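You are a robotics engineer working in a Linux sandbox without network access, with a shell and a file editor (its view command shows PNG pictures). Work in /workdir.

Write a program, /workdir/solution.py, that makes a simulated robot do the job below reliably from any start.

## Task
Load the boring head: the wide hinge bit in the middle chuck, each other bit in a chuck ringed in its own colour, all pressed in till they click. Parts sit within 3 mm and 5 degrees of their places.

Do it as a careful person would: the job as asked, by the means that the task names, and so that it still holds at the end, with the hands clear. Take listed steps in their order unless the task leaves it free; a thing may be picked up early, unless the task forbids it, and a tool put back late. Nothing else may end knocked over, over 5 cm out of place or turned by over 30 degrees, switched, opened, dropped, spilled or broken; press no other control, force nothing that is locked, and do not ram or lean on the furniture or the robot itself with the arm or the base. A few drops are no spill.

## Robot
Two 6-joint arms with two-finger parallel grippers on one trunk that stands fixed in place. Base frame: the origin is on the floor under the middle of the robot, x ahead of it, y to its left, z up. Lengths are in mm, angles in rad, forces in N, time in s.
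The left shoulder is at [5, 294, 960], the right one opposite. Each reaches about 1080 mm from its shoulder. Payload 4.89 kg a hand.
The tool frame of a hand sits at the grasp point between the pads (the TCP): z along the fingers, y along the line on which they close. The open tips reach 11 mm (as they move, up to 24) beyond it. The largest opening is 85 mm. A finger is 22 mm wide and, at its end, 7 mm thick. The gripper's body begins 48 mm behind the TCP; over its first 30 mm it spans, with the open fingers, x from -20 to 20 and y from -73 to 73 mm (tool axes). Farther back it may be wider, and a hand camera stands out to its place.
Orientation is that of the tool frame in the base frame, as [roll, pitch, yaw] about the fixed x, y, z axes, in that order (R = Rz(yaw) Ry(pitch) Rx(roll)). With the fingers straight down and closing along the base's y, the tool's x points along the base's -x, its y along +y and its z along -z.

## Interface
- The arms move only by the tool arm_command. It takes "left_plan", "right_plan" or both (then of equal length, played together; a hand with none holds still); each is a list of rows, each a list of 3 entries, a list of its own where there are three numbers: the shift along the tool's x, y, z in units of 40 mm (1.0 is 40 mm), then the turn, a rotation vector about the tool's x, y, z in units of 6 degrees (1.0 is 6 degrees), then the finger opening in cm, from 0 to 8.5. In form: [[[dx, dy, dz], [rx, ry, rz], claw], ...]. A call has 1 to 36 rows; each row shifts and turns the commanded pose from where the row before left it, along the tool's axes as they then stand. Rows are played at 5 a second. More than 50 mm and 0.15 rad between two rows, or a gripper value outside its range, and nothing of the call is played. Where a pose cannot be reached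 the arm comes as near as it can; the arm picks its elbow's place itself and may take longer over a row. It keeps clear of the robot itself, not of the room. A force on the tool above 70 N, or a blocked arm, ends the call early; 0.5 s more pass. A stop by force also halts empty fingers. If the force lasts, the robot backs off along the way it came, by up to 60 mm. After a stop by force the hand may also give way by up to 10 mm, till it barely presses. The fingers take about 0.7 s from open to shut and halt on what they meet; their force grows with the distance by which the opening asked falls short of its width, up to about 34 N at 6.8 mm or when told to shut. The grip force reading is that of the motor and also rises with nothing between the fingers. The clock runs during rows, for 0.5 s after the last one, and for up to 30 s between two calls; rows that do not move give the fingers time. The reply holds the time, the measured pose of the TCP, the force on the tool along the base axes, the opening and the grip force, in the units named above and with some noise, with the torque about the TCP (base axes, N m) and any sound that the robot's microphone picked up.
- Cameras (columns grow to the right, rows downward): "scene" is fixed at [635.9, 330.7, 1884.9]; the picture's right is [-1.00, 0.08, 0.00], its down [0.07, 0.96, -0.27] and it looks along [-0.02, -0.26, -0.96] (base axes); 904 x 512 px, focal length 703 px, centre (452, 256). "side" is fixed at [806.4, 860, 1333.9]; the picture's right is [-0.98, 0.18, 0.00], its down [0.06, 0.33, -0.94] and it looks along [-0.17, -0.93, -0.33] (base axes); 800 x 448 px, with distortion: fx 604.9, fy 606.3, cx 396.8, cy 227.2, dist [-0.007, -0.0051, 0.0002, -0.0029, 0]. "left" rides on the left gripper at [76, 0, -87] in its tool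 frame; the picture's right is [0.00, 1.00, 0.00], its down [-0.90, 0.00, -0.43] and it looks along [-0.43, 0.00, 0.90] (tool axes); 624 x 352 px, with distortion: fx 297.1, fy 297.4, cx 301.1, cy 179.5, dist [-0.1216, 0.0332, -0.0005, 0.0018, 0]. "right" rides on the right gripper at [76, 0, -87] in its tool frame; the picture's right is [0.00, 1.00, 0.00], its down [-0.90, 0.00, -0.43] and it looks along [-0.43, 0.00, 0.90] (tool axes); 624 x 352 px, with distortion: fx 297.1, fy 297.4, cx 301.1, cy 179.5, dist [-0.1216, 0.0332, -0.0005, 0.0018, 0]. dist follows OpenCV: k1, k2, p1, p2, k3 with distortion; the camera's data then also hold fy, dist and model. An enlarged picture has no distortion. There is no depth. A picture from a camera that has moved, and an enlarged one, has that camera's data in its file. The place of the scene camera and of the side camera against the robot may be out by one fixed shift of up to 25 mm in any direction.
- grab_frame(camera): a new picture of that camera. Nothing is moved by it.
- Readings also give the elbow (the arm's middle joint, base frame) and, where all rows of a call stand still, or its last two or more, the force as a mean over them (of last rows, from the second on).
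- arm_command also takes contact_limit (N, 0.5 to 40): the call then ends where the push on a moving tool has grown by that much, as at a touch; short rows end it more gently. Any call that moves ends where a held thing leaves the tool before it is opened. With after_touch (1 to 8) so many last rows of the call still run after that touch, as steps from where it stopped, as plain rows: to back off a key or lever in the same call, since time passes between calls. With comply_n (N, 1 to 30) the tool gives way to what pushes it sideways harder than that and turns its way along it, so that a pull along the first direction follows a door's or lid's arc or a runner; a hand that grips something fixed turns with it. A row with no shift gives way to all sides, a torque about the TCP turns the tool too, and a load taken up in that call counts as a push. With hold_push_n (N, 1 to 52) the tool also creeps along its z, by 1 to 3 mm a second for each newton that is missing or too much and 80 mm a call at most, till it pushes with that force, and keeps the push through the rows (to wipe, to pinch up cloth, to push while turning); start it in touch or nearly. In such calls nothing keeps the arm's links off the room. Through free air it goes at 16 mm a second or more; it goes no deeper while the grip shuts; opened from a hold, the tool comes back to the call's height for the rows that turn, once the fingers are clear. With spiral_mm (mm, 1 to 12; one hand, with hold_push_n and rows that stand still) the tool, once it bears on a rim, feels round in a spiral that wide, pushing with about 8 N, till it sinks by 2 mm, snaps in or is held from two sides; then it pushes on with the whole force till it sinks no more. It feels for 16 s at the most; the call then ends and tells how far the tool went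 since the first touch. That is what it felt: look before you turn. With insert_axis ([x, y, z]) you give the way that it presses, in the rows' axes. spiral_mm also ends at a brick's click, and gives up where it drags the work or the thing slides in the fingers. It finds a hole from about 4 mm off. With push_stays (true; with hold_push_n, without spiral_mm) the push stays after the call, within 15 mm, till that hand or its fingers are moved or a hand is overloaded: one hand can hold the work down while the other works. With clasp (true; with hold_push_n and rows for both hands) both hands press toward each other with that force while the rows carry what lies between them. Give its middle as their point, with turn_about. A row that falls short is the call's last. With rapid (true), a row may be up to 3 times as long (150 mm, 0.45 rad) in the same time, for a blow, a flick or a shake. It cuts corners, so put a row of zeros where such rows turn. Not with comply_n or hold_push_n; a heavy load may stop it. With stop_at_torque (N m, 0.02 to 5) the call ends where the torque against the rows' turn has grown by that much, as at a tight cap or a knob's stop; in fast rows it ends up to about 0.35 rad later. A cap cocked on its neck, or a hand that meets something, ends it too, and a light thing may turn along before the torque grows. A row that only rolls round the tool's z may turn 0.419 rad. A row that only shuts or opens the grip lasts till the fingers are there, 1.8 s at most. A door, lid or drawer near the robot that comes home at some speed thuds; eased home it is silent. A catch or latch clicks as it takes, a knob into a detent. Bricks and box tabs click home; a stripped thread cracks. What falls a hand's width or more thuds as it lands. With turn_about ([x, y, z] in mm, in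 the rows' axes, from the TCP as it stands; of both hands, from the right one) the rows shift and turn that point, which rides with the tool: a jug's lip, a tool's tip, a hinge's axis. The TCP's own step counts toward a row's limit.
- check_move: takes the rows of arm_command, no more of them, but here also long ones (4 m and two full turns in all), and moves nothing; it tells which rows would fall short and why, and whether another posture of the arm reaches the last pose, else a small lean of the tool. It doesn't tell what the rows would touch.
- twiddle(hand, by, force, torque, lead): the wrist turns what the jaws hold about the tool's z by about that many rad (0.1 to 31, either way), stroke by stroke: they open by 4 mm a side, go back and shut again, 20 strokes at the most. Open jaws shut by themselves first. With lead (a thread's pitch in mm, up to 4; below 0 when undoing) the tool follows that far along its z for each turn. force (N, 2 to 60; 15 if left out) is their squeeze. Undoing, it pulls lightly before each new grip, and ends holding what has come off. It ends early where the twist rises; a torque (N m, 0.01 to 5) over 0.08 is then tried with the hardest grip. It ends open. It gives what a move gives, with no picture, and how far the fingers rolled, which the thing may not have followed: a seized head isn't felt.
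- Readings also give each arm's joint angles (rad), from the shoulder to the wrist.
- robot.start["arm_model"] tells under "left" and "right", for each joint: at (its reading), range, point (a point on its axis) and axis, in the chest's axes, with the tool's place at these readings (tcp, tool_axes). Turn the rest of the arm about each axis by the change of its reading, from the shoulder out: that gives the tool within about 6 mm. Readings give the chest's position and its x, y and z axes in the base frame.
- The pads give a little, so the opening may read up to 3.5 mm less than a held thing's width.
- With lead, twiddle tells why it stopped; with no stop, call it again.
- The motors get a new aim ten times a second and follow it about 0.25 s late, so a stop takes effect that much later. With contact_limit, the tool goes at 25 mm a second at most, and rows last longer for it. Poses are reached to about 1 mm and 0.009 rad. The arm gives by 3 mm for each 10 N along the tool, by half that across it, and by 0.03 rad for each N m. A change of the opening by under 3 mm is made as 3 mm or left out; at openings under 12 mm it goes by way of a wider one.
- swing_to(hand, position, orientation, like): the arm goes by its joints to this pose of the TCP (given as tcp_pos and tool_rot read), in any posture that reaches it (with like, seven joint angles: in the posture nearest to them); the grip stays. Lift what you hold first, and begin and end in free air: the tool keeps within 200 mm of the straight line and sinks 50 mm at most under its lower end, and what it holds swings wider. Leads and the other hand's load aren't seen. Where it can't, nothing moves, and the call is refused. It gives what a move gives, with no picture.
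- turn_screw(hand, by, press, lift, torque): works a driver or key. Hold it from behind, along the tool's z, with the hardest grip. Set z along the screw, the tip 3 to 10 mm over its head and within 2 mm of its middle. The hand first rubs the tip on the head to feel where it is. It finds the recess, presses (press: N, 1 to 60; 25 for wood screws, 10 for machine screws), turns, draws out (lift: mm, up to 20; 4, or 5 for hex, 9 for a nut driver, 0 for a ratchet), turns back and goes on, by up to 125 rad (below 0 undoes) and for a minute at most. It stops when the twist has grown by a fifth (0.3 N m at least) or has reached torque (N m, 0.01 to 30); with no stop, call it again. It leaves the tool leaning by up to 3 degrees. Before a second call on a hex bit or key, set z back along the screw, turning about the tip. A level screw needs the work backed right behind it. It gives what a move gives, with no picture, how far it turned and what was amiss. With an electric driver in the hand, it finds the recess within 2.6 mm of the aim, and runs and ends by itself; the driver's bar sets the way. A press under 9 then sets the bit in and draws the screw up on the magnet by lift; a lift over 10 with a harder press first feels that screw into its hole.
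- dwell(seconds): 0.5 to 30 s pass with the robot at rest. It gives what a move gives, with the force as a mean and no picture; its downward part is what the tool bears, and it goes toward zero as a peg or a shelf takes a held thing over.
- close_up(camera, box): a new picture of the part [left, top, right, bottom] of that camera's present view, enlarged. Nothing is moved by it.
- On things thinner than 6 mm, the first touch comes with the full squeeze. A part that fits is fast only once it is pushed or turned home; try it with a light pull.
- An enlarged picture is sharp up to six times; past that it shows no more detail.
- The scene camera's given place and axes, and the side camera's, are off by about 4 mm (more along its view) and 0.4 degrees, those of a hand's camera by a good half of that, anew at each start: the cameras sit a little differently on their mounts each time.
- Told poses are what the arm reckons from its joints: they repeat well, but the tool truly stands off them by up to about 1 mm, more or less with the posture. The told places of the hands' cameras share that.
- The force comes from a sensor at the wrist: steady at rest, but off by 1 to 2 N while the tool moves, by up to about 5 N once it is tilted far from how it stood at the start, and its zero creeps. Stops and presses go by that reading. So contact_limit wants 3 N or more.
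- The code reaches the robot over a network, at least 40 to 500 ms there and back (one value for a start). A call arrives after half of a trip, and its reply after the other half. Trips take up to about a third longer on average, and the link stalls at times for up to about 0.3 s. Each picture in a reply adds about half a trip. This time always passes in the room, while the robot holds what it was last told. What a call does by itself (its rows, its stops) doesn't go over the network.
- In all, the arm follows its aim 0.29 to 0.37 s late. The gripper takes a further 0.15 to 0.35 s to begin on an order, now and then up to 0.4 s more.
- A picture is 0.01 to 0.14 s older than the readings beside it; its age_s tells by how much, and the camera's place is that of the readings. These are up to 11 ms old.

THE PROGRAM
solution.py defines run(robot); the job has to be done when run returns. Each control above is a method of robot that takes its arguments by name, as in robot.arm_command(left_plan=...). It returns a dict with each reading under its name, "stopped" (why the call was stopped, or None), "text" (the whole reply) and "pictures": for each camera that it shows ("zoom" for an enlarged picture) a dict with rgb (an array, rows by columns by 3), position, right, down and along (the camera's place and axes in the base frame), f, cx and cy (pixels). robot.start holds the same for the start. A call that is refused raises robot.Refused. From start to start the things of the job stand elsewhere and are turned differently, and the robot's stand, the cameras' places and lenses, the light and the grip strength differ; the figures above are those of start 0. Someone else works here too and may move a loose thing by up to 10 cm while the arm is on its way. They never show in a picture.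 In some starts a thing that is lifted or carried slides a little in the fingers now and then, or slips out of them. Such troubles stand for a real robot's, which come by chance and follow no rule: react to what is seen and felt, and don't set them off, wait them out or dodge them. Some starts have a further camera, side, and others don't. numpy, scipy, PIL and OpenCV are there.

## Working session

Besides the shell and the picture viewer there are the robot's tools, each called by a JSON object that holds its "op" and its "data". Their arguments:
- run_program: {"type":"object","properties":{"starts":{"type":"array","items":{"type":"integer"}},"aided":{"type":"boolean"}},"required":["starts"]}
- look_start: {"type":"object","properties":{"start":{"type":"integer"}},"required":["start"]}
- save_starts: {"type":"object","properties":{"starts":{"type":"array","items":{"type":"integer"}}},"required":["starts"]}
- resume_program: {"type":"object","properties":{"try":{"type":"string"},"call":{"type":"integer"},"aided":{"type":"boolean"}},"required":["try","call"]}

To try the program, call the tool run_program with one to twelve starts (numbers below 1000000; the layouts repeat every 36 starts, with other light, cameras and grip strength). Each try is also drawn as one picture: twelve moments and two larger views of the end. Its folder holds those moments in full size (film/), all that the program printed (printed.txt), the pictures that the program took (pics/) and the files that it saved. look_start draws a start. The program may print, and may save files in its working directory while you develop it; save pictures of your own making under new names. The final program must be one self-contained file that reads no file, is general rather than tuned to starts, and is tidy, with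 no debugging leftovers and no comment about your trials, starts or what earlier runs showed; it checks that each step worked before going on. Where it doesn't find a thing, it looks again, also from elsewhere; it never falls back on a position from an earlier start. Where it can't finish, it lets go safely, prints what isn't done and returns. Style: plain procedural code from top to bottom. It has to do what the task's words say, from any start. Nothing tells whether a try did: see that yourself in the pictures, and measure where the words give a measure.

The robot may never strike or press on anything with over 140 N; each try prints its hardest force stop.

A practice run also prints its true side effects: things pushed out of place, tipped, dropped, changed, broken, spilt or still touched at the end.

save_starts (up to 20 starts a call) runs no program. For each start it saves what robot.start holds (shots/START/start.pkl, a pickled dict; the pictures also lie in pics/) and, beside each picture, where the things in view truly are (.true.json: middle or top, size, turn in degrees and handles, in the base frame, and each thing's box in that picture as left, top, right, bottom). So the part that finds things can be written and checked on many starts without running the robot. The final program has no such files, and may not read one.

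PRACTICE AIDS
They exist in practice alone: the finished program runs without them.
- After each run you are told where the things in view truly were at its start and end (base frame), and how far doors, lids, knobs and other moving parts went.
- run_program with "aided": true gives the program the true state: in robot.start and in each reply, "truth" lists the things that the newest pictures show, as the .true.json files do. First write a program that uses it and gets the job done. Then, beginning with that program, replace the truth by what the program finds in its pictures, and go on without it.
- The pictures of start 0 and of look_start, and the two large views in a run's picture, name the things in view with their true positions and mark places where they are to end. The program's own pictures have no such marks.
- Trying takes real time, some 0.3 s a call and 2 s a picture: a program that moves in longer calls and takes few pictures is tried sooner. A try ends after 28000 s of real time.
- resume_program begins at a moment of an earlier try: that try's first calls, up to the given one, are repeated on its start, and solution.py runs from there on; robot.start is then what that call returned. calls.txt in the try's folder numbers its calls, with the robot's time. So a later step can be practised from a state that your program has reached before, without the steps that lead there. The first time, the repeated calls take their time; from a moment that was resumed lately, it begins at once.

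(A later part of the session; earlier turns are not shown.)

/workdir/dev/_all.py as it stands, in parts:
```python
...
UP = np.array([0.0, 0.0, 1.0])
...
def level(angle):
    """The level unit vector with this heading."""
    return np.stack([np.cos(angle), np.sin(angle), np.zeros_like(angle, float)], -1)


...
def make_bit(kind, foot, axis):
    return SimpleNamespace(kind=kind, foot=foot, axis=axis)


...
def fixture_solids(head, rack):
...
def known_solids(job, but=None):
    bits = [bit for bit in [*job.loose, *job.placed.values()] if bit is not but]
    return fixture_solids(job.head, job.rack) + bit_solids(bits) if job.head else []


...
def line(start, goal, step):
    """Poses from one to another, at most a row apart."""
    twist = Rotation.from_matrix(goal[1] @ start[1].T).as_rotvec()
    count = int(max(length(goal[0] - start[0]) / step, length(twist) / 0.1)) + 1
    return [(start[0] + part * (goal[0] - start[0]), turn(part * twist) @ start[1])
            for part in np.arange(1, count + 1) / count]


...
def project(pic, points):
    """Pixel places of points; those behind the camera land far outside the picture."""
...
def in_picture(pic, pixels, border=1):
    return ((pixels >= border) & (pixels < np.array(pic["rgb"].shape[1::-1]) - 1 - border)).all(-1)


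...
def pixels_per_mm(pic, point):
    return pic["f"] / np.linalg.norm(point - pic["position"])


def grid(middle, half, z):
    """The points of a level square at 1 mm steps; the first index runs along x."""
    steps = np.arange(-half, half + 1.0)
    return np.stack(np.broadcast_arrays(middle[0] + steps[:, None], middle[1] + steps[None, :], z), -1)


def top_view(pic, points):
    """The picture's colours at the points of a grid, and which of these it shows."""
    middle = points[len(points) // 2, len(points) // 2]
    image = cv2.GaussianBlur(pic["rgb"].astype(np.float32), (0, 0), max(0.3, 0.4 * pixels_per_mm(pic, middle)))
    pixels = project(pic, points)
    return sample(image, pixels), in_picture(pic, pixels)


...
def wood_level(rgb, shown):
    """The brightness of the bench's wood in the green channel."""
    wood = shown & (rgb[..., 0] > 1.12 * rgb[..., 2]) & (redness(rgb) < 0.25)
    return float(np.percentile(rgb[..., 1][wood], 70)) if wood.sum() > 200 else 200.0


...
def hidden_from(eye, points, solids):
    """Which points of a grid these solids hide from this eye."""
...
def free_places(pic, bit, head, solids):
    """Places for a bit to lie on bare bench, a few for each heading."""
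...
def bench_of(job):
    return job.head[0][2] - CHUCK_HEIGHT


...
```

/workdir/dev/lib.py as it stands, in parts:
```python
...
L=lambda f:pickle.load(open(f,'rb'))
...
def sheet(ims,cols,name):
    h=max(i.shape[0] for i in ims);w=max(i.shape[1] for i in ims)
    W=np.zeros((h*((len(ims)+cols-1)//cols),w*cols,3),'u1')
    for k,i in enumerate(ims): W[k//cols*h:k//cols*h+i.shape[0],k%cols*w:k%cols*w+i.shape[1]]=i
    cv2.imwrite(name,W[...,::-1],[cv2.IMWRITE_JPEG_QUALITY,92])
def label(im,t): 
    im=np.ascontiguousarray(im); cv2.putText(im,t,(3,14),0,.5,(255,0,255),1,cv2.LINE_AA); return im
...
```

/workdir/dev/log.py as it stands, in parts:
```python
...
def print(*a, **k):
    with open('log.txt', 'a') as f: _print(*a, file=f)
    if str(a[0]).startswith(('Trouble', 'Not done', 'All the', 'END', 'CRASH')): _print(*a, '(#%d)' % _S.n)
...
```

{"op": "run_program", "data": {"starts": [33,34,35,36,37,38,39,40,41,42,43,45], "aided": true}}

```text
start 33: the program ran to its end; ended at 533 s after 230 calls; force stops 0; side effects: none; picture: runs/021_start33/film.png
truly, at the start (base frame, mm): red dowel bit middle [797.0, 30.0, 949.0], turned -50.0 degrees; black dowel bit middle [691.0, -58.0, 949.0], turned -50.0 degrees; red dowel bit middle [761.0, 1.0, 949.0], turned -50.0 degrees; hinge bit middle [889.0, 38.0, 912.0], turned -138.0 degrees; red dowel bit middle [656.0, -88.0, 949.0], turned -50.0 degrees; black dowel bit middle [832.0, 60.0, 949.0], turned -50.0 degrees; red dowel bit middle [726.0, -29.0, 949.0], turned -50.0 degrees; bit block middle [761.0, 1.0, 915.0], turned -140.0 degrees
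truly, at the end (base frame, mm): red dowel bit middle [682.0, -181.0, 1007.0], turned -102.0 degrees; black dowel bit middle [795.0, -67.0, 1007.0], turned -33.0 degrees; red dowel bit middle [727.0, -136.0, 1007.0], turned -56.0 degrees; hinge bit middle [749.0, -113.0, 1006.0], turned 142.0 degrees; red dowel bit middle [817.0, -45.0, 1007.0], turned -50.0 degrees; black dowel bit middle [704.0, -158.0, 1007.0], turned -55.0 degrees; red dowel bit middle [772.0, -90.0, 1007.0], turned -34.0 degrees
Trouble: INJECTED lay aside (#140)
All the bits have clicked in. (#230)
END calls 230 real 695 (#230)

start 34: the program ran to its end; ended at 462 s after 235 calls; force stops 0; side effects: none; picture: runs/021_start34/film.png
truly, at the start (base frame, mm): red dowel bit middle [781.0, 230.0, 949.0], turned -43.0 degrees; black dowel bit middle [687.0, 129.0, 949.0], turned -43.0 degrees; red dowel bit middle [750.0, 196.0, 949.0], turned -43.0 degrees; hinge bit middle [877.0, 183.0, 914.0], turned 17.0 degrees; red dowel bit middle [656.0, 95.0, 949.0], turned -43.0 degrees; black dowel bit middle [812.0, 264.0, 949.0], turned -43.0 degrees; red dowel bit middle [718.0, 163.0, 949.0], turned -43.0 degrees; bit block middle [750.0, 196.0, 915.0], turned -133.0 degrees
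truly, at the end (base frame, mm): red dowel bit middle [717.0, -4.0, 1007.0], turned -6.0 degrees; black dowel bit middle [830.0, 109.0, 1007.0], turned 9.0 degrees; red dowel bit middle [762.0, 41.0, 1007.0], turned -57.0 degrees; hinge bit middle [784.0, 64.0, 1006.0], turned -136.0 degrees; red dowel bit middle [853.0, 132.0, 1007.0], turned -37.0 degrees; black dowel bit middle [740.0, 19.0, 1007.0], turned 49.0 degrees; red dowel bit middle [807.0, 86.0, 1006.0], turned -1.0 degrees
Trouble INJECTED in chuck black (#116)
All the bits have clicked in. (#235)
END calls 235 real 583 (#235)

start 35: the program ran to its end; ended at 455 s after 224 calls; force stops 0; side effects: none; picture: runs/021_start35/film.png
truly, at the start (base frame, mm): red dowel bit middle [649.0, 118.0, 949.0], turned -44.0 degrees; black dowel bit middle [552.0, 19.0, 949.0], turned -44.0 degrees; red dowel bit middle [617.0, 85.0, 949.0], turned -44.0 degrees; hinge bit middle [715.0, 64.0, 912.0], turned 47.0 degrees; red dowel bit middle [520.0, -14.0, 949.0], turned -44.0 degrees; black dowel bit middle [681.0, 151.0, 949.0], turned -44.0 degrees; red dowel bit middle [585.0, 52.0, 949.0], turned -44.0 degrees; bit block middle [617.0, 85.0, 915.0], turned -134.0 degrees; bench dog middle [720.0, -265.0, 898.0], turned -45.0 degrees; yellow parts tray middle [778.0, -113.0, 917.0], turned 45.0 degrees
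truly, at the end (base frame, mm): red dowel bit middle [611.0, -110.0, 1007.0], turned 12.0 degrees; black dowel bit middle [724.0, 3.0, 1007.0], turned -38.0 degrees; red dowel bit middle [656.0, -65.0, 1007.0], turned -50.0 degrees; hinge bit middle [679.0, -42.0, 1006.0], turned 126.0 degrees; red dowel bit middle [747.0, 25.0, 1007.0], turned -48.0 degrees; black dowel bit middle [634.0, -87.0, 1007.0], turned 31.0 degrees; red dowel bit middle [701.0, -20.0, 1007.0], turned -36.0 degrees
Trouble INJECTED at row 10 of 17 black [ 636.2  -10.3 1037.6] (#113)
Trouble: the bit is not in the fingers (#115)
All the bits have clicked in. (#224)
END calls 224 real 583 (#224)

start 36: the program ran to its end; ended at 490 s after 224 calls; force stops 0; side effects: none; picture: runs/021_start36/film.png
truly, at the start (base frame, mm): red dowel bit middle [831.0, 120.0, 949.0], turned -39.0 degrees; black dowel bit middle [745.0, 12.0, 949.0], turned -39.0 degrees; red dowel bit middle [802.0, 84.0, 949.0], turned -39.0 degrees; hinge bit middle [911.0, 268.0, 912.0], turned 102.0 degrees; red dowel bit middle [716.0, -24.0, 949.0], turned -39.0 degrees; black dowel bit middle [859.0, 156.0, 949.0], turned -39.0 degrees; red dowel bit middle [773.0, 48.0, 949.0], turned -39.0 degrees
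truly, at the end (base frame, mm): red dowel bit middle [788.0, -75.0, 1007.0], turned 70.0 degrees; black dowel bit middle [900.0, 38.0, 1007.0], turned -6.0 degrees; red dowel bit middle [833.0, -29.0, 1007.0], turned -43.0 degrees; hinge bit middle [855.0, -7.0, 1006.0], turned 130.0 degrees; red dowel bit middle [923.0, 61.0, 1006.0], turned -30.0 degrees; black dowel bit middle [810.0, -52.0, 1007.0], turned 29.0 degrees; red dowel bit middle [878.0, 16.0, 1007.0], turned -4.0 degrees
Trouble INJECTED at row 9 of 17 red [ 765.2   64.5 1022.2] (#141)
Trouble: the bit is not in the fingers (#143)
All the bits have clicked in. (#224)
END calls 224 real 579 (#224)

start 37: the program ran to its end; ended at 1119 s after 589 calls; force stops 0; side effects: head bit on the floor; picture: runs/021_start37/film.png
truly, at the start (base frame, mm): red dowel bit middle [711.0, 97.0, 949.0], turned -43.0 degrees; black dowel bit middle [617.0, -4.0, 949.0], turned -43.0 degrees; red dowel bit middle [680.0, 63.0, 949.0], turned -43.0 degrees; hinge bit middle [838.0, 87.0, 915.0], turned -52.0 degrees; red dowel bit middle [586.0, -37.0, 949.0], turned -43.0 degrees; black dowel bit middle [743.0, 131.0, 949.0], turned -43.0 degrees; red dowel bit middle [649.0, 30.0, 949.0], turned -43.0 degrees
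truly, at the end (base frame, mm): red dowel bit middle [682.0, -110.0, 1007.0], turned -55.0 degrees; black dowel bit middle [795.0, 3.0, 1007.0], turned -32.0 degrees; red dowel bit middle [727.0, -65.0, 1007.0], turned -56.0 degrees; hinge bit middle [749.0, -42.0, 1006.0], turned -136.0 degrees; red dowel bit middle [817.0, 25.0, 1007.0], turned -48.0 degrees; black dowel bit middle [-561.0, -502.0, 9.0], turned -157.0 degrees; red dowel bit middle [772.0, -20.0, 1007.0], turned -34.0 degrees
Trouble: INJECTED lay aside (#116)
Trouble: the bench was not felt under the bit (#120)
Trouble: the black bit cannot be taken as planned (#135)
Trouble: the black bit cannot be taken as planned (#148)
Trouble: the black bit cannot be taken as planned (#161)
Trouble: the black bit cannot be taken as planned (#174)
Trouble: the fingers met something on their way to the bit (#189)
Trouble: the black bit cannot be taken as planned (#202)
Trouble: the black bit cannot be taken as planned (#215)
Trouble: there is no way to take the hinge bit (#263)
Trouble: no hinge bit is to be seen (#310)
Trouble: no hinge bit is to be seen (#359)
Trouble: no hinge bit is to be seen (#404)
Trouble: no hinge bit is to be seen (#451)
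Trouble: no hinge bit is to be seen (#497)
Trouble: no hinge bit is to be seen (#544)
Not done: no bit has clicked into chucks [1]. (#589)
END calls 589 real 1570 (#589)

start 38: the program ran to its end; ended at 384 s after 194 calls; force stops 0; side effects: none; picture: runs/021_start38/film.png
truly, at the start (base frame, mm): red dowel bit middle [691.0, 67.0, 949.0], turned -45.0 degrees; black dowel bit middle [594.0, -31.0, 949.0], turned -45.0 degrees; red dowel bit middle [659.0, 34.0, 949.0], turned -45.0 degrees; hinge bit middle [856.0, 154.0, 912.0], turned -95.0 degrees; red dowel bit middle [562.0, -64.0, 949.0], turned -45.0 degrees; black dowel bit middle [723.0, 100.0, 949.0], turned -45.0 degrees; red dowel bit middle [626.0, 2.0, 949.0], turned -45.0 degrees; bit block middle [659.0, 34.0, 915.0], turned -135.0 degrees
truly, at the end (base frame, mm): red dowel bit middle [681.0, -110.0, 1007.0], turned -33.0 degrees; black dowel bit middle [795.0, 3.0, 1007.0], turned -34.0 degrees; red dowel bit middle [727.0, -65.0, 1007.0], turned -49.0 degrees; hinge bit middle [749.0, -42.0, 1006.0], turned -176.0 degrees; red dowel bit middle [817.0, 25.0, 1007.0], turned -47.0 degrees; black dowel bit middle [704.0, -88.0, 1007.0], turned -59.0 degrees; red dowel bit middle [772.0, -20.0, 1007.0], turned -33.0 degrees
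Trouble INJECTED in chuck black (#121)
All the bits have clicked in. (#194)
END calls 194 real 476 (#194)

start 39: the program ran to its end; ended at 921 s after 604 calls; force stops 0; side effects: none; picture: runs/021_start39/film.png
truly, at the start (base frame, mm): red dowel bit middle [711.0, 113.0, 949.0], turned -43.0 degrees; black dowel bit middle [616.0, 12.0, 949.0], turned -43.0 degrees; red dowel bit middle [679.0, 79.0, 949.0], turned -43.0 degrees; hinge bit middle [816.0, 210.0, 912.0], turned 174.0 degrees; red dowel bit middle [585.0, -22.0, 949.0], turned -43.0 degrees; black dowel bit middle [742.0, 146.0, 949.0], turned -43.0 degrees; red dowel bit middle [648.0, 45.0, 949.0], turned -43.0 degrees; bit block middle [679.0, 79.0, 915.0], turned -133.0 degrees; bench dog middle [720.0, -265.0, 898.0], turned -45.0 degrees
truly, at the end (base frame, mm): red dowel bit middle [611.0, -110.0, 1007.0], turned -40.0 degrees; black dowel bit middle [724.0, 3.0, 1007.0], turned -33.0 degrees; red dowel bit middle [656.0, -65.0, 1007.0], turned -49.0 degrees; hinge bit middle [702.0, 77.0, 941.0], turned -126.0 degrees; red dowel bit middle [747.0, 25.0, 1007.0], turned -44.0 degrees; black dowel bit middle [633.0, -88.0, 1007.0], turned -53.0 degrees; red dowel bit middle [701.0, -20.0, 1007.0], turned -35.0 degrees
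Trouble INJECTED at row 24 of 33 hinge [ 660.4   65.2 1042.7] (#175)
Trouble: the bit is not in the fingers (#177)
Trouble: no hinge bit is to be seen (#237)
Trouble: no hinge bit is to be seen (#299)
Trouble: no hinge bit is to be seen (#360)
Trouble: no hinge bit is to be seen (#421)
Trouble: no hinge bit is to be seen (#481)
Trouble: no hinge bit is to be seen (#541)
Trouble: no hinge bit is to be seen (#602)
Not done: no bit has clicked into chucks [3]. (#604)
END calls 604 real 1400 (#604)

start 40: the program ran to its end; ended at 566 s after 235 calls; force stops 0; side effects: none; picture: runs/021_start40/film.png
truly, at the start (base frame, mm): red dowel bit middle [708.0, 213.0, 949.0], turned -42.0 degrees; black dowel bit middle [615.0, 111.0, 949.0], turned -42.0 degrees; red dowel bit middle [677.0, 179.0, 949.0], turned -42.0 degrees; hinge bit middle [813.0, 251.0, 912.0], turned 164.0 degrees; red dowel bit middle [584.0, 77.0, 949.0], turned -42.0 degrees; black dowel bit middle [738.0, 247.0, 949.0], turned -42.0 degrees; red dowel bit middle [646.0, 145.0, 949.0], turned -42.0 degrees; bit block middle [677.0, 179.0, 915.0], turned -132.0 degrees
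truly, at the end (base frame, mm): red dowel bit middle [682.0, 31.0, 1007.0], turned 165.0 degrees; black dowel bit middle [795.0, 145.0, 1006.0], turned 11.0 degrees; red dowel bit middle [727.0, 77.0, 1007.0], turned -46.0 degrees; hinge bit middle [749.0, 99.0, 1006.0], turned -176.0 degrees; red dowel bit middle [817.0, 167.0, 1007.0], turned -32.0 degrees; black dowel bit middle [704.0, 54.0, 1007.0], turned 52.0 degrees; red dowel bit middle [772.0, 122.0, 1007.0], turned 11.0 degrees
Trouble INJECTED at row 11 of 14 red [ 680.9   29.7 1023.3] (#139)
Trouble: the bit is not in the fingers (#141)
All the bits have clicked in. (#235)
END calls 235 real 672 (#235)

start 41: the program ran to its end; ended at 701 s after 299 calls; force stops 0; side effects: none; picture: runs/021_start41/film.png
truly, at the start (base frame, mm): red dowel bit middle [762.0, 142.0, 949.0], turned -44.0 degrees; black dowel bit middle [666.0, 42.0, 949.0], turned -44.0 degrees; red dowel bit middle [730.0, 109.0, 949.0], turned -44.0 degrees; hinge bit middle [902.0, 248.0, 912.0], turned 124.0 degrees; red dowel bit middle [634.0, 9.0, 949.0], turned -44.0 degrees; black dowel bit middle [794.0, 175.0, 949.0], turned -44.0 degrees; red dowel bit middle [698.0, 76.0, 949.0], turned -44.0 degrees; bit block middle [730.0, 109.0, 915.0], turned -134.0 degrees
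truly, at the end (base frame, mm): red dowel bit middle [824.0, -171.0, 909.0], turned 110.0 degrees; black dowel bit middle [865.0, 74.0, 1007.0], turned -4.0 degrees; red dowel bit middle [798.0, 6.0, 1007.0], turned -45.0 degrees; hinge bit middle [820.0, 28.0, 1006.0], turned -131.0 degrees; red dowel bit middle [888.0, 96.0, 1007.0], turned -34.0 degrees; black dowel bit middle [775.0, -17.0, 1007.0], turned 53.0 degrees; red dowel bit middle [843.0, 51.0, 1007.0], turned -4.0 degrees
Trouble: INJECTED lay aside (#137)
Trouble: the fingers did not close on the red bit (#157)
Trouble: the fingers did not close on the red bit (#172)
Trouble: the fingers did not close on the red bit (#187)
Trouble: the fingers did not close on the red bit (#202)
Trouble: the fingers did not close on the red bit (#217)
Trouble: the fingers did not close on the red bit (#232)
Trouble: the red bit cannot be taken as planned (#242)
Not done: no bit has clicked into chucks [0]. (#299)
END calls 299 real 878 (#299)

start 42: the program ran to its end; ended at 459 s after 212 calls; force stops 0; side effects: none; picture: runs/021_start42/film.png
truly, at the start (base frame, mm): red dowel bit middle [783.0, 111.0, 949.0], turned -55.0 degrees; black dowel bit middle [670.0, 32.0, 949.0], turned -55.0 degrees; red dowel bit middle [746.0, 84.0, 949.0], turned -55.0 degrees; hinge bit middle [855.0, 224.0, 912.0], turned 160.0 degrees; red dowel bit middle [633.0, 5.0, 949.0], turned -55.0 degrees; black dowel bit middle [821.0, 137.0, 949.0], turned -55.0 degrees; red dowel bit middle [708.0, 58.0, 949.0], turned -55.0 degrees
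truly, at the end (base frame, mm): red dowel bit middle [717.0, -75.0, 1006.0], turned -49.0 degrees; black dowel bit middle [830.0, 38.0, 1007.0], turned -44.0 degrees; red dowel bit middle [762.0, -30.0, 1007.0], turned -64.0 degrees; hinge bit middle [785.0, -7.0, 1006.0], turned -146.0 degrees; red dowel bit middle [853.0, 61.0, 1007.0], turned -54.0 degrees; black dowel bit middle [740.0, -52.0, 1007.0], turned -54.0 degrees; red dowel bit middle [808.0, 16.0, 1007.0], turned -37.0 degrees
Trouble INJECTED in chuck black (#129)
All the bits have clicked in. (#212)
END calls 212 real 548 (#212)

start 43: the program ran to its end; ended at 947 s after 578 calls; force stops 0; side effects: none; picture: runs/021_start43/film.png
truly, at the start (base frame, mm): red dowel bit middle [813.0, 218.0, 949.0], turned -43.0 degrees; black dowel bit middle [718.0, 118.0, 949.0], turned -43.0 degrees; red dowel bit middle [781.0, 185.0, 949.0], turned -43.0 degrees; hinge bit middle [862.0, 366.0, 912.0], turned 143.0 degrees; red dowel bit middle [686.0, 85.0, 949.0], turned -43.0 degrees; black dowel bit middle [844.0, 252.0, 949.0], turned -43.0 degrees; red dowel bit middle [749.0, 151.0, 949.0], turned -43.0 degrees
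truly, at the end (base frame, mm): red dowel bit middle [716.0, 23.0, 994.0], turned 10.0 degrees; black dowel bit middle [830.0, 109.0, 1007.0], turned 8.0 degrees; red dowel bit middle [762.0, 41.0, 1007.0], turned -52.0 degrees; hinge bit middle [785.0, 63.0, 1006.0], turned -135.0 degrees; red dowel bit middle [853.0, 131.0, 1007.0], turned -37.0 degrees; black dowel bit middle [740.0, 18.0, 1007.0], turned 56.0 degrees; red dowel bit middle [808.0, 86.0, 1007.0], turned 3.0 degrees
Trouble INJECTED at row 14 of 18 red [ 715.9   23.5 1022.6] (#145)
Trouble: the bit is not in the fingers (#147)
Trouble: no red bit is to be seen (#208)
Trouble: no red bit is to be seen (#271)
Trouble: no red bit is to be seen (#334)
Trouble: no red bit is to be seen (#395)
Trouble: there is no way to take the red bit (#419)
Trouble: no red bit is to be seen (#479)
Trouble: no red bit is to be seen (#540)
Not done: no bit has clicked into chucks [0]. (#578)
END calls 578 real 1321 (#578)

start 45: the program ran to its end; ended at 525 s after 242 calls; force stops 0; side effects: none; picture: runs/021_start45/film.png
truly, at the start (base frame, mm): red dowel bit middle [771.0, 114.0, 949.0], turned -41.0 degrees; black dowel bit middle [681.0, 10.0, 949.0], turned -41.0 degrees; red dowel bit middle [741.0, 80.0, 949.0], turned -41.0 degrees; hinge bit middle [863.0, 208.0, 912.0], turned 147.0 degrees; red dowel bit middle [651.0, -25.0, 949.0], turned -41.0 degrees; black dowel bit middle [801.0, 149.0, 949.0], turned -41.0 degrees; red dowel bit middle [711.0, 45.0, 949.0], turned -41.0 degrees
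truly, at the end (base frame, mm): red dowel bit middle [682.0, -110.0, 1006.0], turned -56.0 degrees; black dowel bit middle [795.0, 3.0, 1007.0], turned -30.0 degrees; red dowel bit middle [727.0, -65.0, 1007.0], turned -50.0 degrees; hinge bit middle [750.0, -43.0, 1006.0], turned -106.0 degrees; red dowel bit middle [817.0, 25.0, 1007.0], turned -41.0 degrees; black dowel bit middle [704.0, -88.0, 1007.0], turned -56.0 degrees; red dowel bit middle [772.0, -20.0, 1007.0], turned -36.0 degrees
Trouble: INJECTED lay aside (#140)
Trouble: the hinge bit cannot be taken as planned (#192)
All the bits have clicked in. (#242)
END calls 242 real 713 (#242)
```

```bash
cd /workdir && sed -n '/INJECTED/,/#149/p' runs/021_start37/log.txt | cut -c1-210; echo; sed -n '/INJECTED/,/#173/p' runs/021_start41/log.txt | cut -c1-210; grep -n "#189" -B12 runs/021_start37/log.txt | cut -c1-210
```

```text
Trouble: INJECTED lay aside
   #117 t230 r rows 4 at [ 698.7  -91.5 1084. ] az35/t30 err [ 0.1  0.1 -0.2] F [ 0.   1.4 -1.1] w 7.9/42  
   #119 t237 r rows 24 at [ 603.  -222.1  951.8] az160/t60 err [ 0.3 -0.9  0.4] F [ 0.5  0.3 -0.4] w 7.9/42  
   #120 t242 r rows 22 at [ 602.4 -222.2  908.1] az160/t60 err [-0.3 -1.  -0.3] F [ 0.3 -0.4 -0.9] w 7.9/41 contact_limit 
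Trouble: the bench was not felt under the bit
   #121 t243 r rows 2 at [ 602.6 -221.8  904.5] az160/t60 err [0.2 0.4 4.1] F [-1.3  1.6  2.7] w 7.9/42 contact_limit stopped in row 3 (right hand): the force on the tool changed by as much as was asked
   #122 t246 r rows 0 at [ 602.7 -221.8  904.6] az160/t60 err  F [ 0.6 -0.4 -0.9] w 16.5/0  heard: thud
   #123 t248 r rows 4 at [ 638.5 -235.6  926.7] az160/t60 err [-0.8 -0.5 -0.5] F [ 0.5  0.6 -1.2] w 16.5/0  
   #124 t253 r rows 21 at [ 401.8 -449.5 1261.2] az142/t0 err [ 1.7 -0.2  1.2] F [ 0.8  1.  -0.4] w 16.5/0  
LOAD 1 call 124 real 331
   rack #126 [680.7  62.8 930.4] 47.24 share 0.45 ooooxoo []
RACK (array([680.7,  62.8, 930.4]), np.float64(0.8244812301528319)) [('red', array([712. ,  96.6, 910.4]))]
   lying [(0.81, array([863.3,  51.9, 909.4])), (0.77, array([806.2, 133.6, 909.4])), (0.74, array([808.7,  93.6, 909.4])), (0.72, array([ 652. , -164.5,  909.4]))]
   lying [(0.74, array([804.2, 123.2, 939.4])), (0.7, array([847. ,  47.3, 939.4])), (0.68, array([842. , 107. , 939.4])), (0.68, array([ 717. , -100.9,  939.4]))]
   fit #129 black share 0.24 foot [1120.9  330.2  900.4] moved [-1.8 -0.1  0. ] turned 0.0 head 0 slope 90.0 TRUTH hinge err [282.9 243.2  24.7] tilt 84
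   fit #130 black share 0.52 foot [862.3  56.5 908.6] moved [-1.   4.6 -0.7] turned 3.0 head 128 slope 2.0 TRUTH hinge err [-0.   0.3 -5. ] tilt 84
   fit #131 black share 0.24 foot [806.7 139.9 909.6] moved [0.5 6.2 0.3] turned 1.4 head -55 slope 0.1 TRUTH hinge err [-9.  20.5 -5.3] tilt 84
   fit #132 black share 0.11 foot [809.4  94.3 909.6] moved [0.7 0.6 0.2] turned 1.8 head -20 slope 0.1 TRUTH hinge err [ 8.4 -6.  -5.3] tilt 84
PLAN left w8 axis [-1.   0.  -0.3] pick az-46/t13 -5.6 total -13.1 
   #134 t270 l rows 27 at [ 810.8  117.6 1025.1] az-47/t13 err [-0.2  0.4 -0.3] F [-0.6 -0.3  0.1] w 47.3/0  
   lying [(0.81, array([821.2, 105.7, 909.4]))]
   fit #135 black share 0.55 foot [859.1  55.7 907.9] moved [-3.2 -0.8 -0.7] turned 1.4 head 128 slope 3.4 TRUTH hinge err [-3.2 -0.5 -4.7] tilt 84
   fit #135 black share 0.61 foot [822.5 103.3 909. ] moved [ 1.3 -2.4 -0.4] turned 7.4 head -53 slope 0.1 TRUTH hinge err [  8.4 -14.9  -5.9] tilt 84
Trouble: the black bit cannot be taken as planned
   #136 t272 l rows 4 at [ 803.8  124.2 1069. ] az-47/t13 err [-0.  -0.8  0.1] F [ 0.  -0.3  0.3] w 47.3/0  
   #137 t278 l rows 26 at [ 399.7  449.  1260.3] az50/t0 err [-0.4 -0.5  0.3] F [-0.2 -0.7 -0.2] w 47.3/0  
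LOAD 1 call 137 real 378
   rack #139 [680.8  62.7 930.4] 47.42 share 0.45 ooooxoo []
RACK (array([680.8,  62.7, 930.4]), np.float64(0.8275706221964158)) [('red', array([711.9,  96.6, 910.4]))]
   lying [(0.81, array([863.3,  51.9, 909.4])), (0.77, array([806.2, 133.6, 909.4])), (0.74, array([808.7,  93.6, 909.4])), (0.72, array([ 652. , -164.5,  909.4]))]
   lying [(0.74, array([804.3, 123.1, 939.4])), (0.7, array([847.1,  47.2, 939.4])), (0.68, array([842.1, 106.9, 939.4])), (0.68, array([ 717.1, -101. ,  939.4]))]
   fit #142 black share 0.25 foot [1121.   330.   900.4] moved [-1.8 -0.2  0. ] turned 0.0 head 0 slope 90.0 TRUTH hinge err [283.  243.   24.7] tilt 84
   fit #143 black share 0.56 foot [862.   56.5 909.9] moved [-1.3  4.6  0.5] turned 2.7 head 128 slope 1.6 TRUTH hinge err [-0.3  0.4 -4. ] tilt 84
   fit #144 black share 0.24 foot [806.6 139.7 910.1] moved [0.4 6.1 0.7] turned 1.3 head -55 slope -0.0 TRUTH hinge err [-9.  20.4 -4.9] tilt 84
   fit #145 black share 0.13 foot [809.7  94.6 909.3] moved [ 1.   0.9 -0.1] turned 1.9 head -20 slope 0.1 TRUTH hinge err [ 8.7 -5.8 -5.6] tilt 84
PLAN left w8 axis [-1.   0.  -0.3] pick az-45/t13 -5.1 total -11.8 
   #147 t295 l rows 27 at [ 808.1  116.2 1025.2] az-46/t14 err [-2.  -1.4 -0.2] F [-0.6  0.   0.1] w 47.3/0  
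   lying [(0.81, array([820.9, 105.8, 909.4]))]
   fit #148 black share 0.54 foot [859.4  56.2 910.4] moved [-2.5 -0.4  0.5] turned 0.2 head 128 slope 1.5 TRUTH hinge err [-2.8  0.1 -3.6] tilt 84
   fit #148 black share 0.59 foot [822.6 103.3 909.1] moved [ 1.7 -2.5 -0.3] turned 7.6 head -52 slope -0.4 TRUTH hinge err [  8.5 -14.9  -6.2] tilt 84
Trouble: the black bit cannot be taken as planned
   #149 t298 l rows 4 at [ 801.4  124.  1068.7] az-46/t14 err [ 0.6  0.2 -0.2] F [ 0.1 -0.1 -0.1] w 47.3/0  

Trouble: INJECTED lay aside
   #138 t261 l rows 4 at [ 746.8  -42.3 1081.2] az20/t30 err [ 0.2 -0.1 -0.3] F [ 0.   0.3 -0.1] w 7.4/31  
   #140 t271 l rows 35 at [ 795.4 -172.3  951.6] az19/t60 err [-0.8 -0.5  0.5] F [0.8 0.2 1.8] w 7.4/31  
   #141 t275 l rows 22 at [ 795.7 -171.3  921.7] az19/t60 err [-0.5  0.5 13.6] F [1.4 0.1 3.6] w 7.4/30 contact_limit stopped in row 18 (left hand): the force on the tool changed by as much as was asked
   #142 t277 l rows 0 at [ 795.6 -171.4  921.8] az19/t60 err  F [0.6 0.  2.9] w 21.4/0  
   #143 t279 l rows 4 at [ 758.9 -183.7  944.2] az19/t60 err [ 0.1  0.6 -0.1] F [1.2 0.  2.1] w 21.4/0  
   #144 t287 l rows 35 at [ 401.3  449.2 1260.1] az-39/t0 err [ 1.3 -0.1  0. ] F [0.  0.3 0. ] w 21.4/0  
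LOAD 0 call 144 real 354
   rack #146 [730.6 108.6 930. ] 46.04 share 0.91 ooooooo []
RACK (array([730.6, 108.6, 930. ]), np.float64(0.8035106685808598)) []
   lying [(0.98, array([ 861.2, -157.2,  909. ])), (0.82, array([ 771.4, -176.8,  909. ])), (0.81, array([ 994.9, -326.4,  909. ])), (0.8, array([ 799.6, -154.3,  909. ]))]
   lying [(0.69, array([702.9, -57.1, 939. ])), (0.68, array([818.3,  -2.6, 939. ])), (0.68, array([857.3,  29.4, 939. ])), (0.68, array([723.8, -41.1, 939. ]))]
   fit #149 red share 0.68 foot [ 861.9 -156.8  909.2] moved [0.7 0.4 0.3] turned 0.2 head -162 slope 0.2 TRUTH red d err [ 1.6 -0.   0.3] tilt 90
PLAN right w8 axis [-1.   0.  -0.3] pick az28/t15 -9.2 total -16.3 
PLAN right w18 axis [ 1.   0.  -0.1] pick az14/t5 -4.0 total -23.1 to [ 902.2 -173.9  909. ] h140
   #151 t309 r rows 31 at [ 781.5 -188.2 1025.3] az29/t15 err [-0.7  0.2  0.3] F [-1.8  0.9  0.7] w 47.2/0  
   lying [(0.99, array([ 862.9, -156.6,  909. ]))]
   fit #152 red share 0.62 foot [ 863.9 -157.3  907.8] moved [ 2.  -0.5 -1.4] turned 2.2 head -163 slope 2.1 TRUTH red d err [3.3 0.2 0.2] tilt 90
   fit #152 red share 0.60 foot [ 864.  -157.2  908.1] moved [ 1.1 -0.7 -0.9] turned 1.7 head -163 slope 1.4 TRUTH red d err [3.4 0.2 0. ] tilt 90
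   #153 t312 r rows 7 at [ 799.4 -175.3  972.4] az8/t13 err [ 0.5 -0.4  0. ] F [-1.  -0.2  0.4] w 22.2/0  
   #154 t314 r rows 8 at [ 809.  -172.4  929. ] az9/t13 err [0.1 1.  0.4] F [-1.5 -0.6  0.2] w 21.8/0 contact_limit 
   #155 t316 r rows 0 at [ 809.  -172.4  929.1] az9/t13 err  F [-1.4 -0.3  0. ] w 17.2/31  
   #156 t318 r rows 0 at [ 809.  -172.4  929.1] az9/t13 err  F [-1.4 -0.3 -0.2] w 22.2/0  
   #157 t320 r rows 4 at [ 798.8 -174.2  972.7] az9/t13 err [ 0.1 -0.1 -0.2] F [-2.1  0.4  0.7] w 22.2/0  
Trouble: the fingers did not close on the red bit
   #158 t322 r rows 4 at [ 788.4 -175.7 1016.5] az9/t13 err [-0.1  0.2  0. ] F [-1.6  0.3  0.8] w 22.2/0  
   #159 t329 r rows 31 at [ 401.3 -449.4 1261.1] az-90/t0 err [1.3 0.1 1. ] F [-0.1  0.4 -0.7] w 22.2/0  
LOAD 0 call 159 real 414
   rack #161 [730.6 108.6 930. ] 46.08 share 0.92 ooooooo []
RACK (array([730.6, 108.6, 930. ]), np.float64(0.804215883218314)) []
   lying [(0.98, array([ 862.2, -156.2,  909. ])), (0.83, array([ 771.4, -175.8,  909. ])), (0.81, array([ 994.9, -326.4,  909. ])), (0.8, array([ 973.4, -341.4,  909. ]))]
   lying [(0.69, array([702.8, -57.2, 939. ])), (0.68, array([818.3,  -2.7, 939. ])), (0.68, array([857.3,  29.4, 939. ])), (0.68, array([723.8, -41.1, 939. ]))]
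   fit #164 red share 0.69 foot [ 861.9 -156.5  909.4] moved [-0.3 -0.3  0.4] turned 0.3 head -162 slope -0.1 TRUTH red d err [1.5 0.5 0.4] tilt 90
PLAN right w8 axis [-1.   0.  -0.3] pick az27/t15 -9.6 total -15.9 
PLAN right w18 axis [ 1.   0.  -0.1] pick az36/t5 -4.3 total -22.7 to [ 903.2 -173.8  909. ] h140
   #166 t352 r rows 31 at [ 779.7 -188.5 1024.4] az29/t15 err [-0.7 -0.4 -0.6] F [-1.7  0.3  0.8] w 47.6/0  
   lying [(0.99, array([ 866.8, -155. ,  909. ]))]
   fit #167 red share 0.62 foot [ 864.1 -157.   909.5] moved [ 2.2 -0.5  0.1] turned 1.3 head -163 slope 0.9 TRUTH red d err [3.5 0.6 1.1] tilt 90
   fit #167 red share 0.62 foot [ 864.  -157.1  909.5] moved [-2.7 -2.1  0.5] turned 1.6 head -163 slope 1.0 TRUTH red d err [3.4 0.5 1.2] tilt 90
   #168 t355 r rows 7 at [ 799.5 -179.7  973. ] az28/t14 err [0.1 0.2 0.2] F [-2.   0.3  0.3] w 22.2/0  
   #169 t358 r rows 8 at [ 809.3 -175.   929.8] az30/t14 err [ 0.1 -0.3  0.6] F [-1.7  0.7  0.9] w 22.2/0 contact_limit 
   #170 t360 r rows 0 at [ 809.3 -175.   929.9] az30/t14 err  F [-1.8  0.6  1.3] w 17.2/30  
   #171 t362 r rows 0 at [ 809.4 -175.1  929.8] az30/t14 err  F [-1.6  0.5  1. ] w 21.8/0  
   #172 t364 r rows 4 at [ 799.5 -180.3  973.1] az30/t14 err [-0.3  0.2 -0.3] F [-1.3 -0.2  0.2] w 22.2/0  
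Trouble: the fingers did not close on the red bit
   #173 t365 r rows 4 at [ 789.9 -185.2 1017.3] az30/t14 err [-0.   0.5  0.6] F [-1.6 -0.1  0. ] w 22.2/0  
211-   lying [(0.81, array([863.3,  51.9, 909.4])), (0.77, array([806.2, 133.6, 909.4])), (0.74, array([808.7,  93.6, 909.4])), (0.72, array([ 652. , -164.5,  909.4]))]
212-   lying [(0.74, array([804.2, 123.1, 939.4])), (0.7, array([847. ,  47.2, 939.4])), (0.68, array([842.1, 106.8, 939.4])), (0.68, array([ 717. , -101. ,  939.4]))]
213-   fit #181 black share 0.25 foot [1120.9  330.2  900.4] moved [-1.8 -0.1  0. ] turned 0.0 head 0 slope 90.0 TRUTH hinge err [282.9 243.2  24.7] tilt 84
214-   fit #182 black share 0.55 foot [862.5  56.9 908.1] moved [-0.7  5.  -1.3] turned 4.2 head 129 slope 3.2 TRUTH hinge err [-0.1  0.5 -4.7] tilt 84
215-   fit #183 black share 0.24 foot [806.6 139.9 910.2] moved [0.4 6.3 0.8] turned 1.6 head -55 slope -0.8 TRUTH hinge err [-9.  20.6 -5.3] tilt 84
216-   fit #184 black share 0.12 foot [808.6  97.6 910.1] moved [-0.1  4.   0.7] turned 3.8 head -22 slope -0.5 TRUTH hinge err [ 7.1 -4.  -5.3] tilt 84
217-PLAN left w8 axis [-0.9  0.  -0.4] pick az-50/t22 -6.1 total -11.8 
218-   #186 t372 l rows 27 at [ 800.4  134.4 1025.2] az-49/t22 err [ 0.9  1.3 -0.2] F [-0.3 -1.   0.5] w 47.3/0  
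219-   lying [(0.81, array([822.1, 103.9, 909.4]))]
220-   fit #187 black share 0.58 foot [860.3  55.2 906.6] moved [-2.2 -1.7 -1.5] turned 2.5 head 129 slope 5.7 TRUTH hinge err [-2.  -1.2 -4.5] tilt 84
221-   fit #187 black share 0.54 foot [823.5 101.9 909.4] moved [ 1.4 -2.   0. ] turned 7.3 head -53 slope -0.7 TRUTH hinge err [  9.3 -16.4  -6.1] tilt 84
222-   #188 t375 l rows 7 at [814.2 113.2 972.8] az-53/t19 err [-0.2 -0.3  0.2] F [ 0.4 -0.7 -0.1] w 22.4/0  
223:   #189 t377 l rows 8 at [818.4 108.6 955. ] az-52/t19 err [-5.1  6.9 24.9] F [ 0.6 -0.6  1.1] w 22.9/1 contact_limit stopped in row 6 (left hand): the force on the tool changed by as much as was asked
```

```bash
cd /workdir && cat > dev/t20.py <<'E'
exec(open('/workdir/dev/lib.py').read())
def J(run,n):
    d=L(f'/workdir/runs/{run}/j{n:03d}.pkl'); return SimpleNamespace(**d)
def PP(run,n):
    p=L(f'/workdir/runs/{run}/p{n:03d}.pkl'); p['rgb']=cv2.imdecode(p['rgb'],1); return p
if __name__=='__main__':
    p=PP('021_start37',118); job=J('021_start37',118)
    bit=make_bit('black',np.array([704,-88,1010.]),UP); im=p['rgb'].copy()
    for x in free_places(p,bit,job.head,known_solids(job)): cv2.line(im,*[project(p,x.foot+k*x.axis).astype(int).tolist() for k in (0,78)],(0,0,255),1)
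    ims=[im[:, 150:800]]
    for run,pt in (('021_start39',(702,77,941)),('021_start43',(716,23,994))):
        best=None
        for f in sorted(glob.glob(f'runs/{run}/p*.pkl')):
            n=int(f[-7:-4])
            if 180<n<240:
                q=PP(run,n); u=project(q,np.array(pt,float)); s=pixels_per_mm(q,np.array(pt,float))
                if in_picture(q,u,60) and (best is None or s>best[0]): best=(s,n,q)
        print(best[:2]); ims.append(cv2.resize(best[2]['rgb'],None,fx=450/best[2]['rgb'].shape[1],fy=450/best[2]['rgb'].shape[1]))
    W=np.zeros((512,1100,3),'u1'); W[:,:650]=ims[0]; W[:ims[1].shape[0],650:]=ims[1]; W[256:256+ims[2].shape[0],650:]=ims[2]
    cv2.imwrite('dev/m.jpg',W[...,::-1])
E
python3 dev/t20.py
```

```text
(np.float64(4.924164228171959), 192)
(np.float64(4.396373242904703), 185)
```

View /workdir/dev/m.jpg

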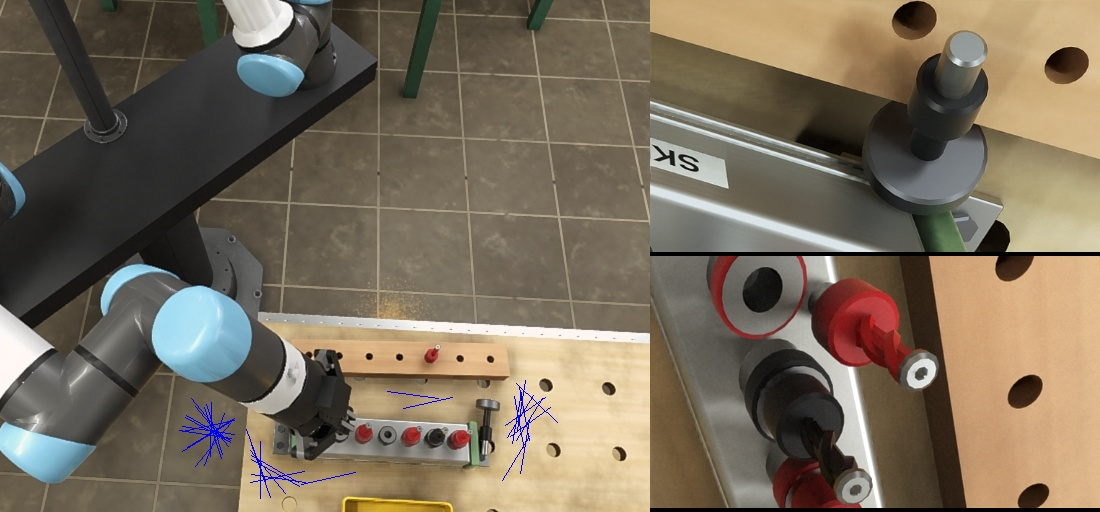

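```bash
cd /workdir && cat > dev/t21.py <<'E'
__name__='x'; exec(open('/workdir/dev/t20.py').read())
ims=[]
D=sorted(glob.glob('runs/015_*')+glob.glob('runs/020_*')+glob.glob('runs/021_*')+glob.glob('runs/014_*'))
for d in D:
    run=d[5:]
    for f in sorted(glob.glob(d+'/p*.pkl')):
        n=int(f[-7:-4]); job=J(run,n)
        if job.rings and L(f)['position'][2]>1700: break
    p=PP(run,n); pts=grid(job.head[0],400,bench_of(job)); rgb,shown=top_view(p,pts)
    d_=pts-job.head[0]; al=d_@level(job.head[1]); ac=d_@level(job.head[1]+np.pi/2)
    near=shown&(np.abs(al)<150)&(np.abs(ac)<90)&~hidden_from(p['position'],pts,fixture_solids(job.head,None))
    w=np.median(rgb[near],0); fl=np.median(rgb[shown&(ac>330)&(ac<400)],0)
    print(run[9:],w.round(),fl.round(),'ratio %.2f'%(fl[1]/w[1]),'warm %.2f %.2f'%tuple((c[0]-c[2])/(c.max()+25) for c in (w,fl)),'level %.0f'%wood_level(rgb,shown))
    ims.append(label(cv2.resize(np.uint8(rgb*shown[...,None]),(200,200),interpolation=cv2.INTER_AREA),run[9:]))
sheet(ims,8,'dev/m.jpg')
E
python3 dev/t21.py
```

```text
1 [201. 170. 119.] [146. 132. 106.] ratio 0.78 warm 0.36 0.23 level 190
2 [153. 136. 104.] [90. 88. 78.] ratio 0.64 warm 0.27 0.10 level 158
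4 [174. 148. 111.] [113. 101.  89.] ratio 0.68 warm 0.32 0.17 level 162
5 [175. 153. 109.] [129. 121.  98.] ratio 0.79 warm 0.33 0.20 level 166
6 [153. 141. 112.] [108. 111. 103.] ratio 0.79 warm 0.23 0.04 level 206
7 [143. 115.  73.] [120. 109.  84.] ratio 0.95 warm 0.42 0.25 level 162
8 [188. 164. 121.] [78. 74. 65.] ratio 0.45 warm 0.31 0.13 level 172
9 [145. 118.  81.] [96. 88. 75.] ratio 0.74 warm 0.38 0.17 level 142
10 [148. 128.  95.] [119. 113. 101.] ratio 0.88 warm 0.30 0.13 level 147
11 [169. 146. 113.] [92. 87. 77.] ratio 0.59 warm 0.29 0.13 level 151
12 [147. 123.  85.] [125. 114.  97.] ratio 0.93 warm 0.36 0.18 level 141
13 [156. 129.  91.] [129. 114.  94.] ratio 0.88 warm 0.36 0.23 level 154
14 [141. 125.  95.] [95. 93. 84.] ratio 0.74 warm 0.27 0.09 level 166
15 [129. 121.  94.] [125. 130. 124.] ratio 1.08 warm 0.22 0.01 level 205
16 [154. 138. 105.] [101.  99.  91.] ratio 0.72 warm 0.27 0.08 level 149
17 [155. 143. 113.] [103. 105.  98.] ratio 0.73 warm 0.23 0.04 level 173
18 [147. 126.  88.] [114. 106.  89.] ratio 0.84 warm 0.34 0.18 level 155
19 [136. 113.  78.] [95. 83. 67.] ratio 0.73 warm 0.36 0.23 level 138
20 [146. 135. 107.] [104. 107.  99.] ratio 0.79 warm 0.23 0.04 level 185
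7 [143. 115.  73.] [120. 109.  84.] ratio 0.95 warm 0.42 0.25 level 162
21 [178. 140. 102.] [102.  86.  72.] ratio 0.62 warm 0.38 0.24 level 180
22 [203. 189. 157.] [107. 105.  99.] ratio 0.56 warm 0.20 0.06 level 200
23 [165. 132.  88.] [103.  95.  77.] ratio 0.72 warm 0.41 0.20 level 172
24 [192. 162. 115.] [158. 142. 115.] ratio 0.88 warm 0.35 0.23 level 183
25 [177. 156. 118.] [109. 104.  93.] ratio 0.67 warm 0.29 0.12 level 171
26 [157. 137.  99.] [112. 107.  91.] ratio 0.78 warm 0.32 0.16 level 167
27 [164. 137.  96.] [126. 114.  95.] ratio 0.84 warm 0.36 0.20 level 180
28 [136. 116.  77.] [116. 107.  86.] ratio 0.93 warm 0.37 0.21 level 155
29 [193. 152. 104.] [126. 105.  89.] ratio 0.69 warm 0.41 0.24 level 164
30 [208. 179. 136.] [146. 134. 116.] ratio 0.74 warm 0.31 0.18 level 215
31 [179. 157. 126.] [139. 131. 121.] ratio 0.83 warm 0.26 0.11 level 190
32 [147. 134. 105.] [120. 120. 113.] ratio 0.89 warm 0.24 0.05 level 195
33 [121. 102.  68.] [114. 109.  91.] ratio 1.07 warm 0.36 0.17 level 157
34 [163. 146. 112.] [142. 137. 123.] ratio 0.94 warm 0.27 0.12 level 186
35 [166. 151. 118.] [108. 106.  99.] ratio 0.70 warm 0.25 0.07 level 158
36 [147. 125.  84.] [113. 104.  85.] ratio 0.83 warm 0.36 0.20 level 150
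37 [190. 165. 122.] [121. 111.  93.] ratio 0.67 warm 0.32 0.19 level 177
38 [193. 172. 134.] [123. 116. 101.] ratio 0.67 warm 0.27 0.15 level 194
39 [155. 125.  85.] [113. 100.  83.] ratio 0.80 warm 0.39 0.21 level 163
40 [152. 131.  96.] [131. 123. 105.] ratio 0.93 warm 0.32 0.17 level 153
41 [208. 180. 129.] [152. 136. 113.] ratio 0.76 warm 0.34 0.22 level 191
42 [158. 134.  96.] [126. 118. 103.] ratio 0.88 warm 0.34 0.15 level 159
43 [185. 148.  96.] [133. 118.  93.] ratio 0.80 warm 0.42 0.25 level 187
45 [150. 125.  87.] [93. 90. 77.] ratio 0.72 warm 0.36 0.13 level 162
```

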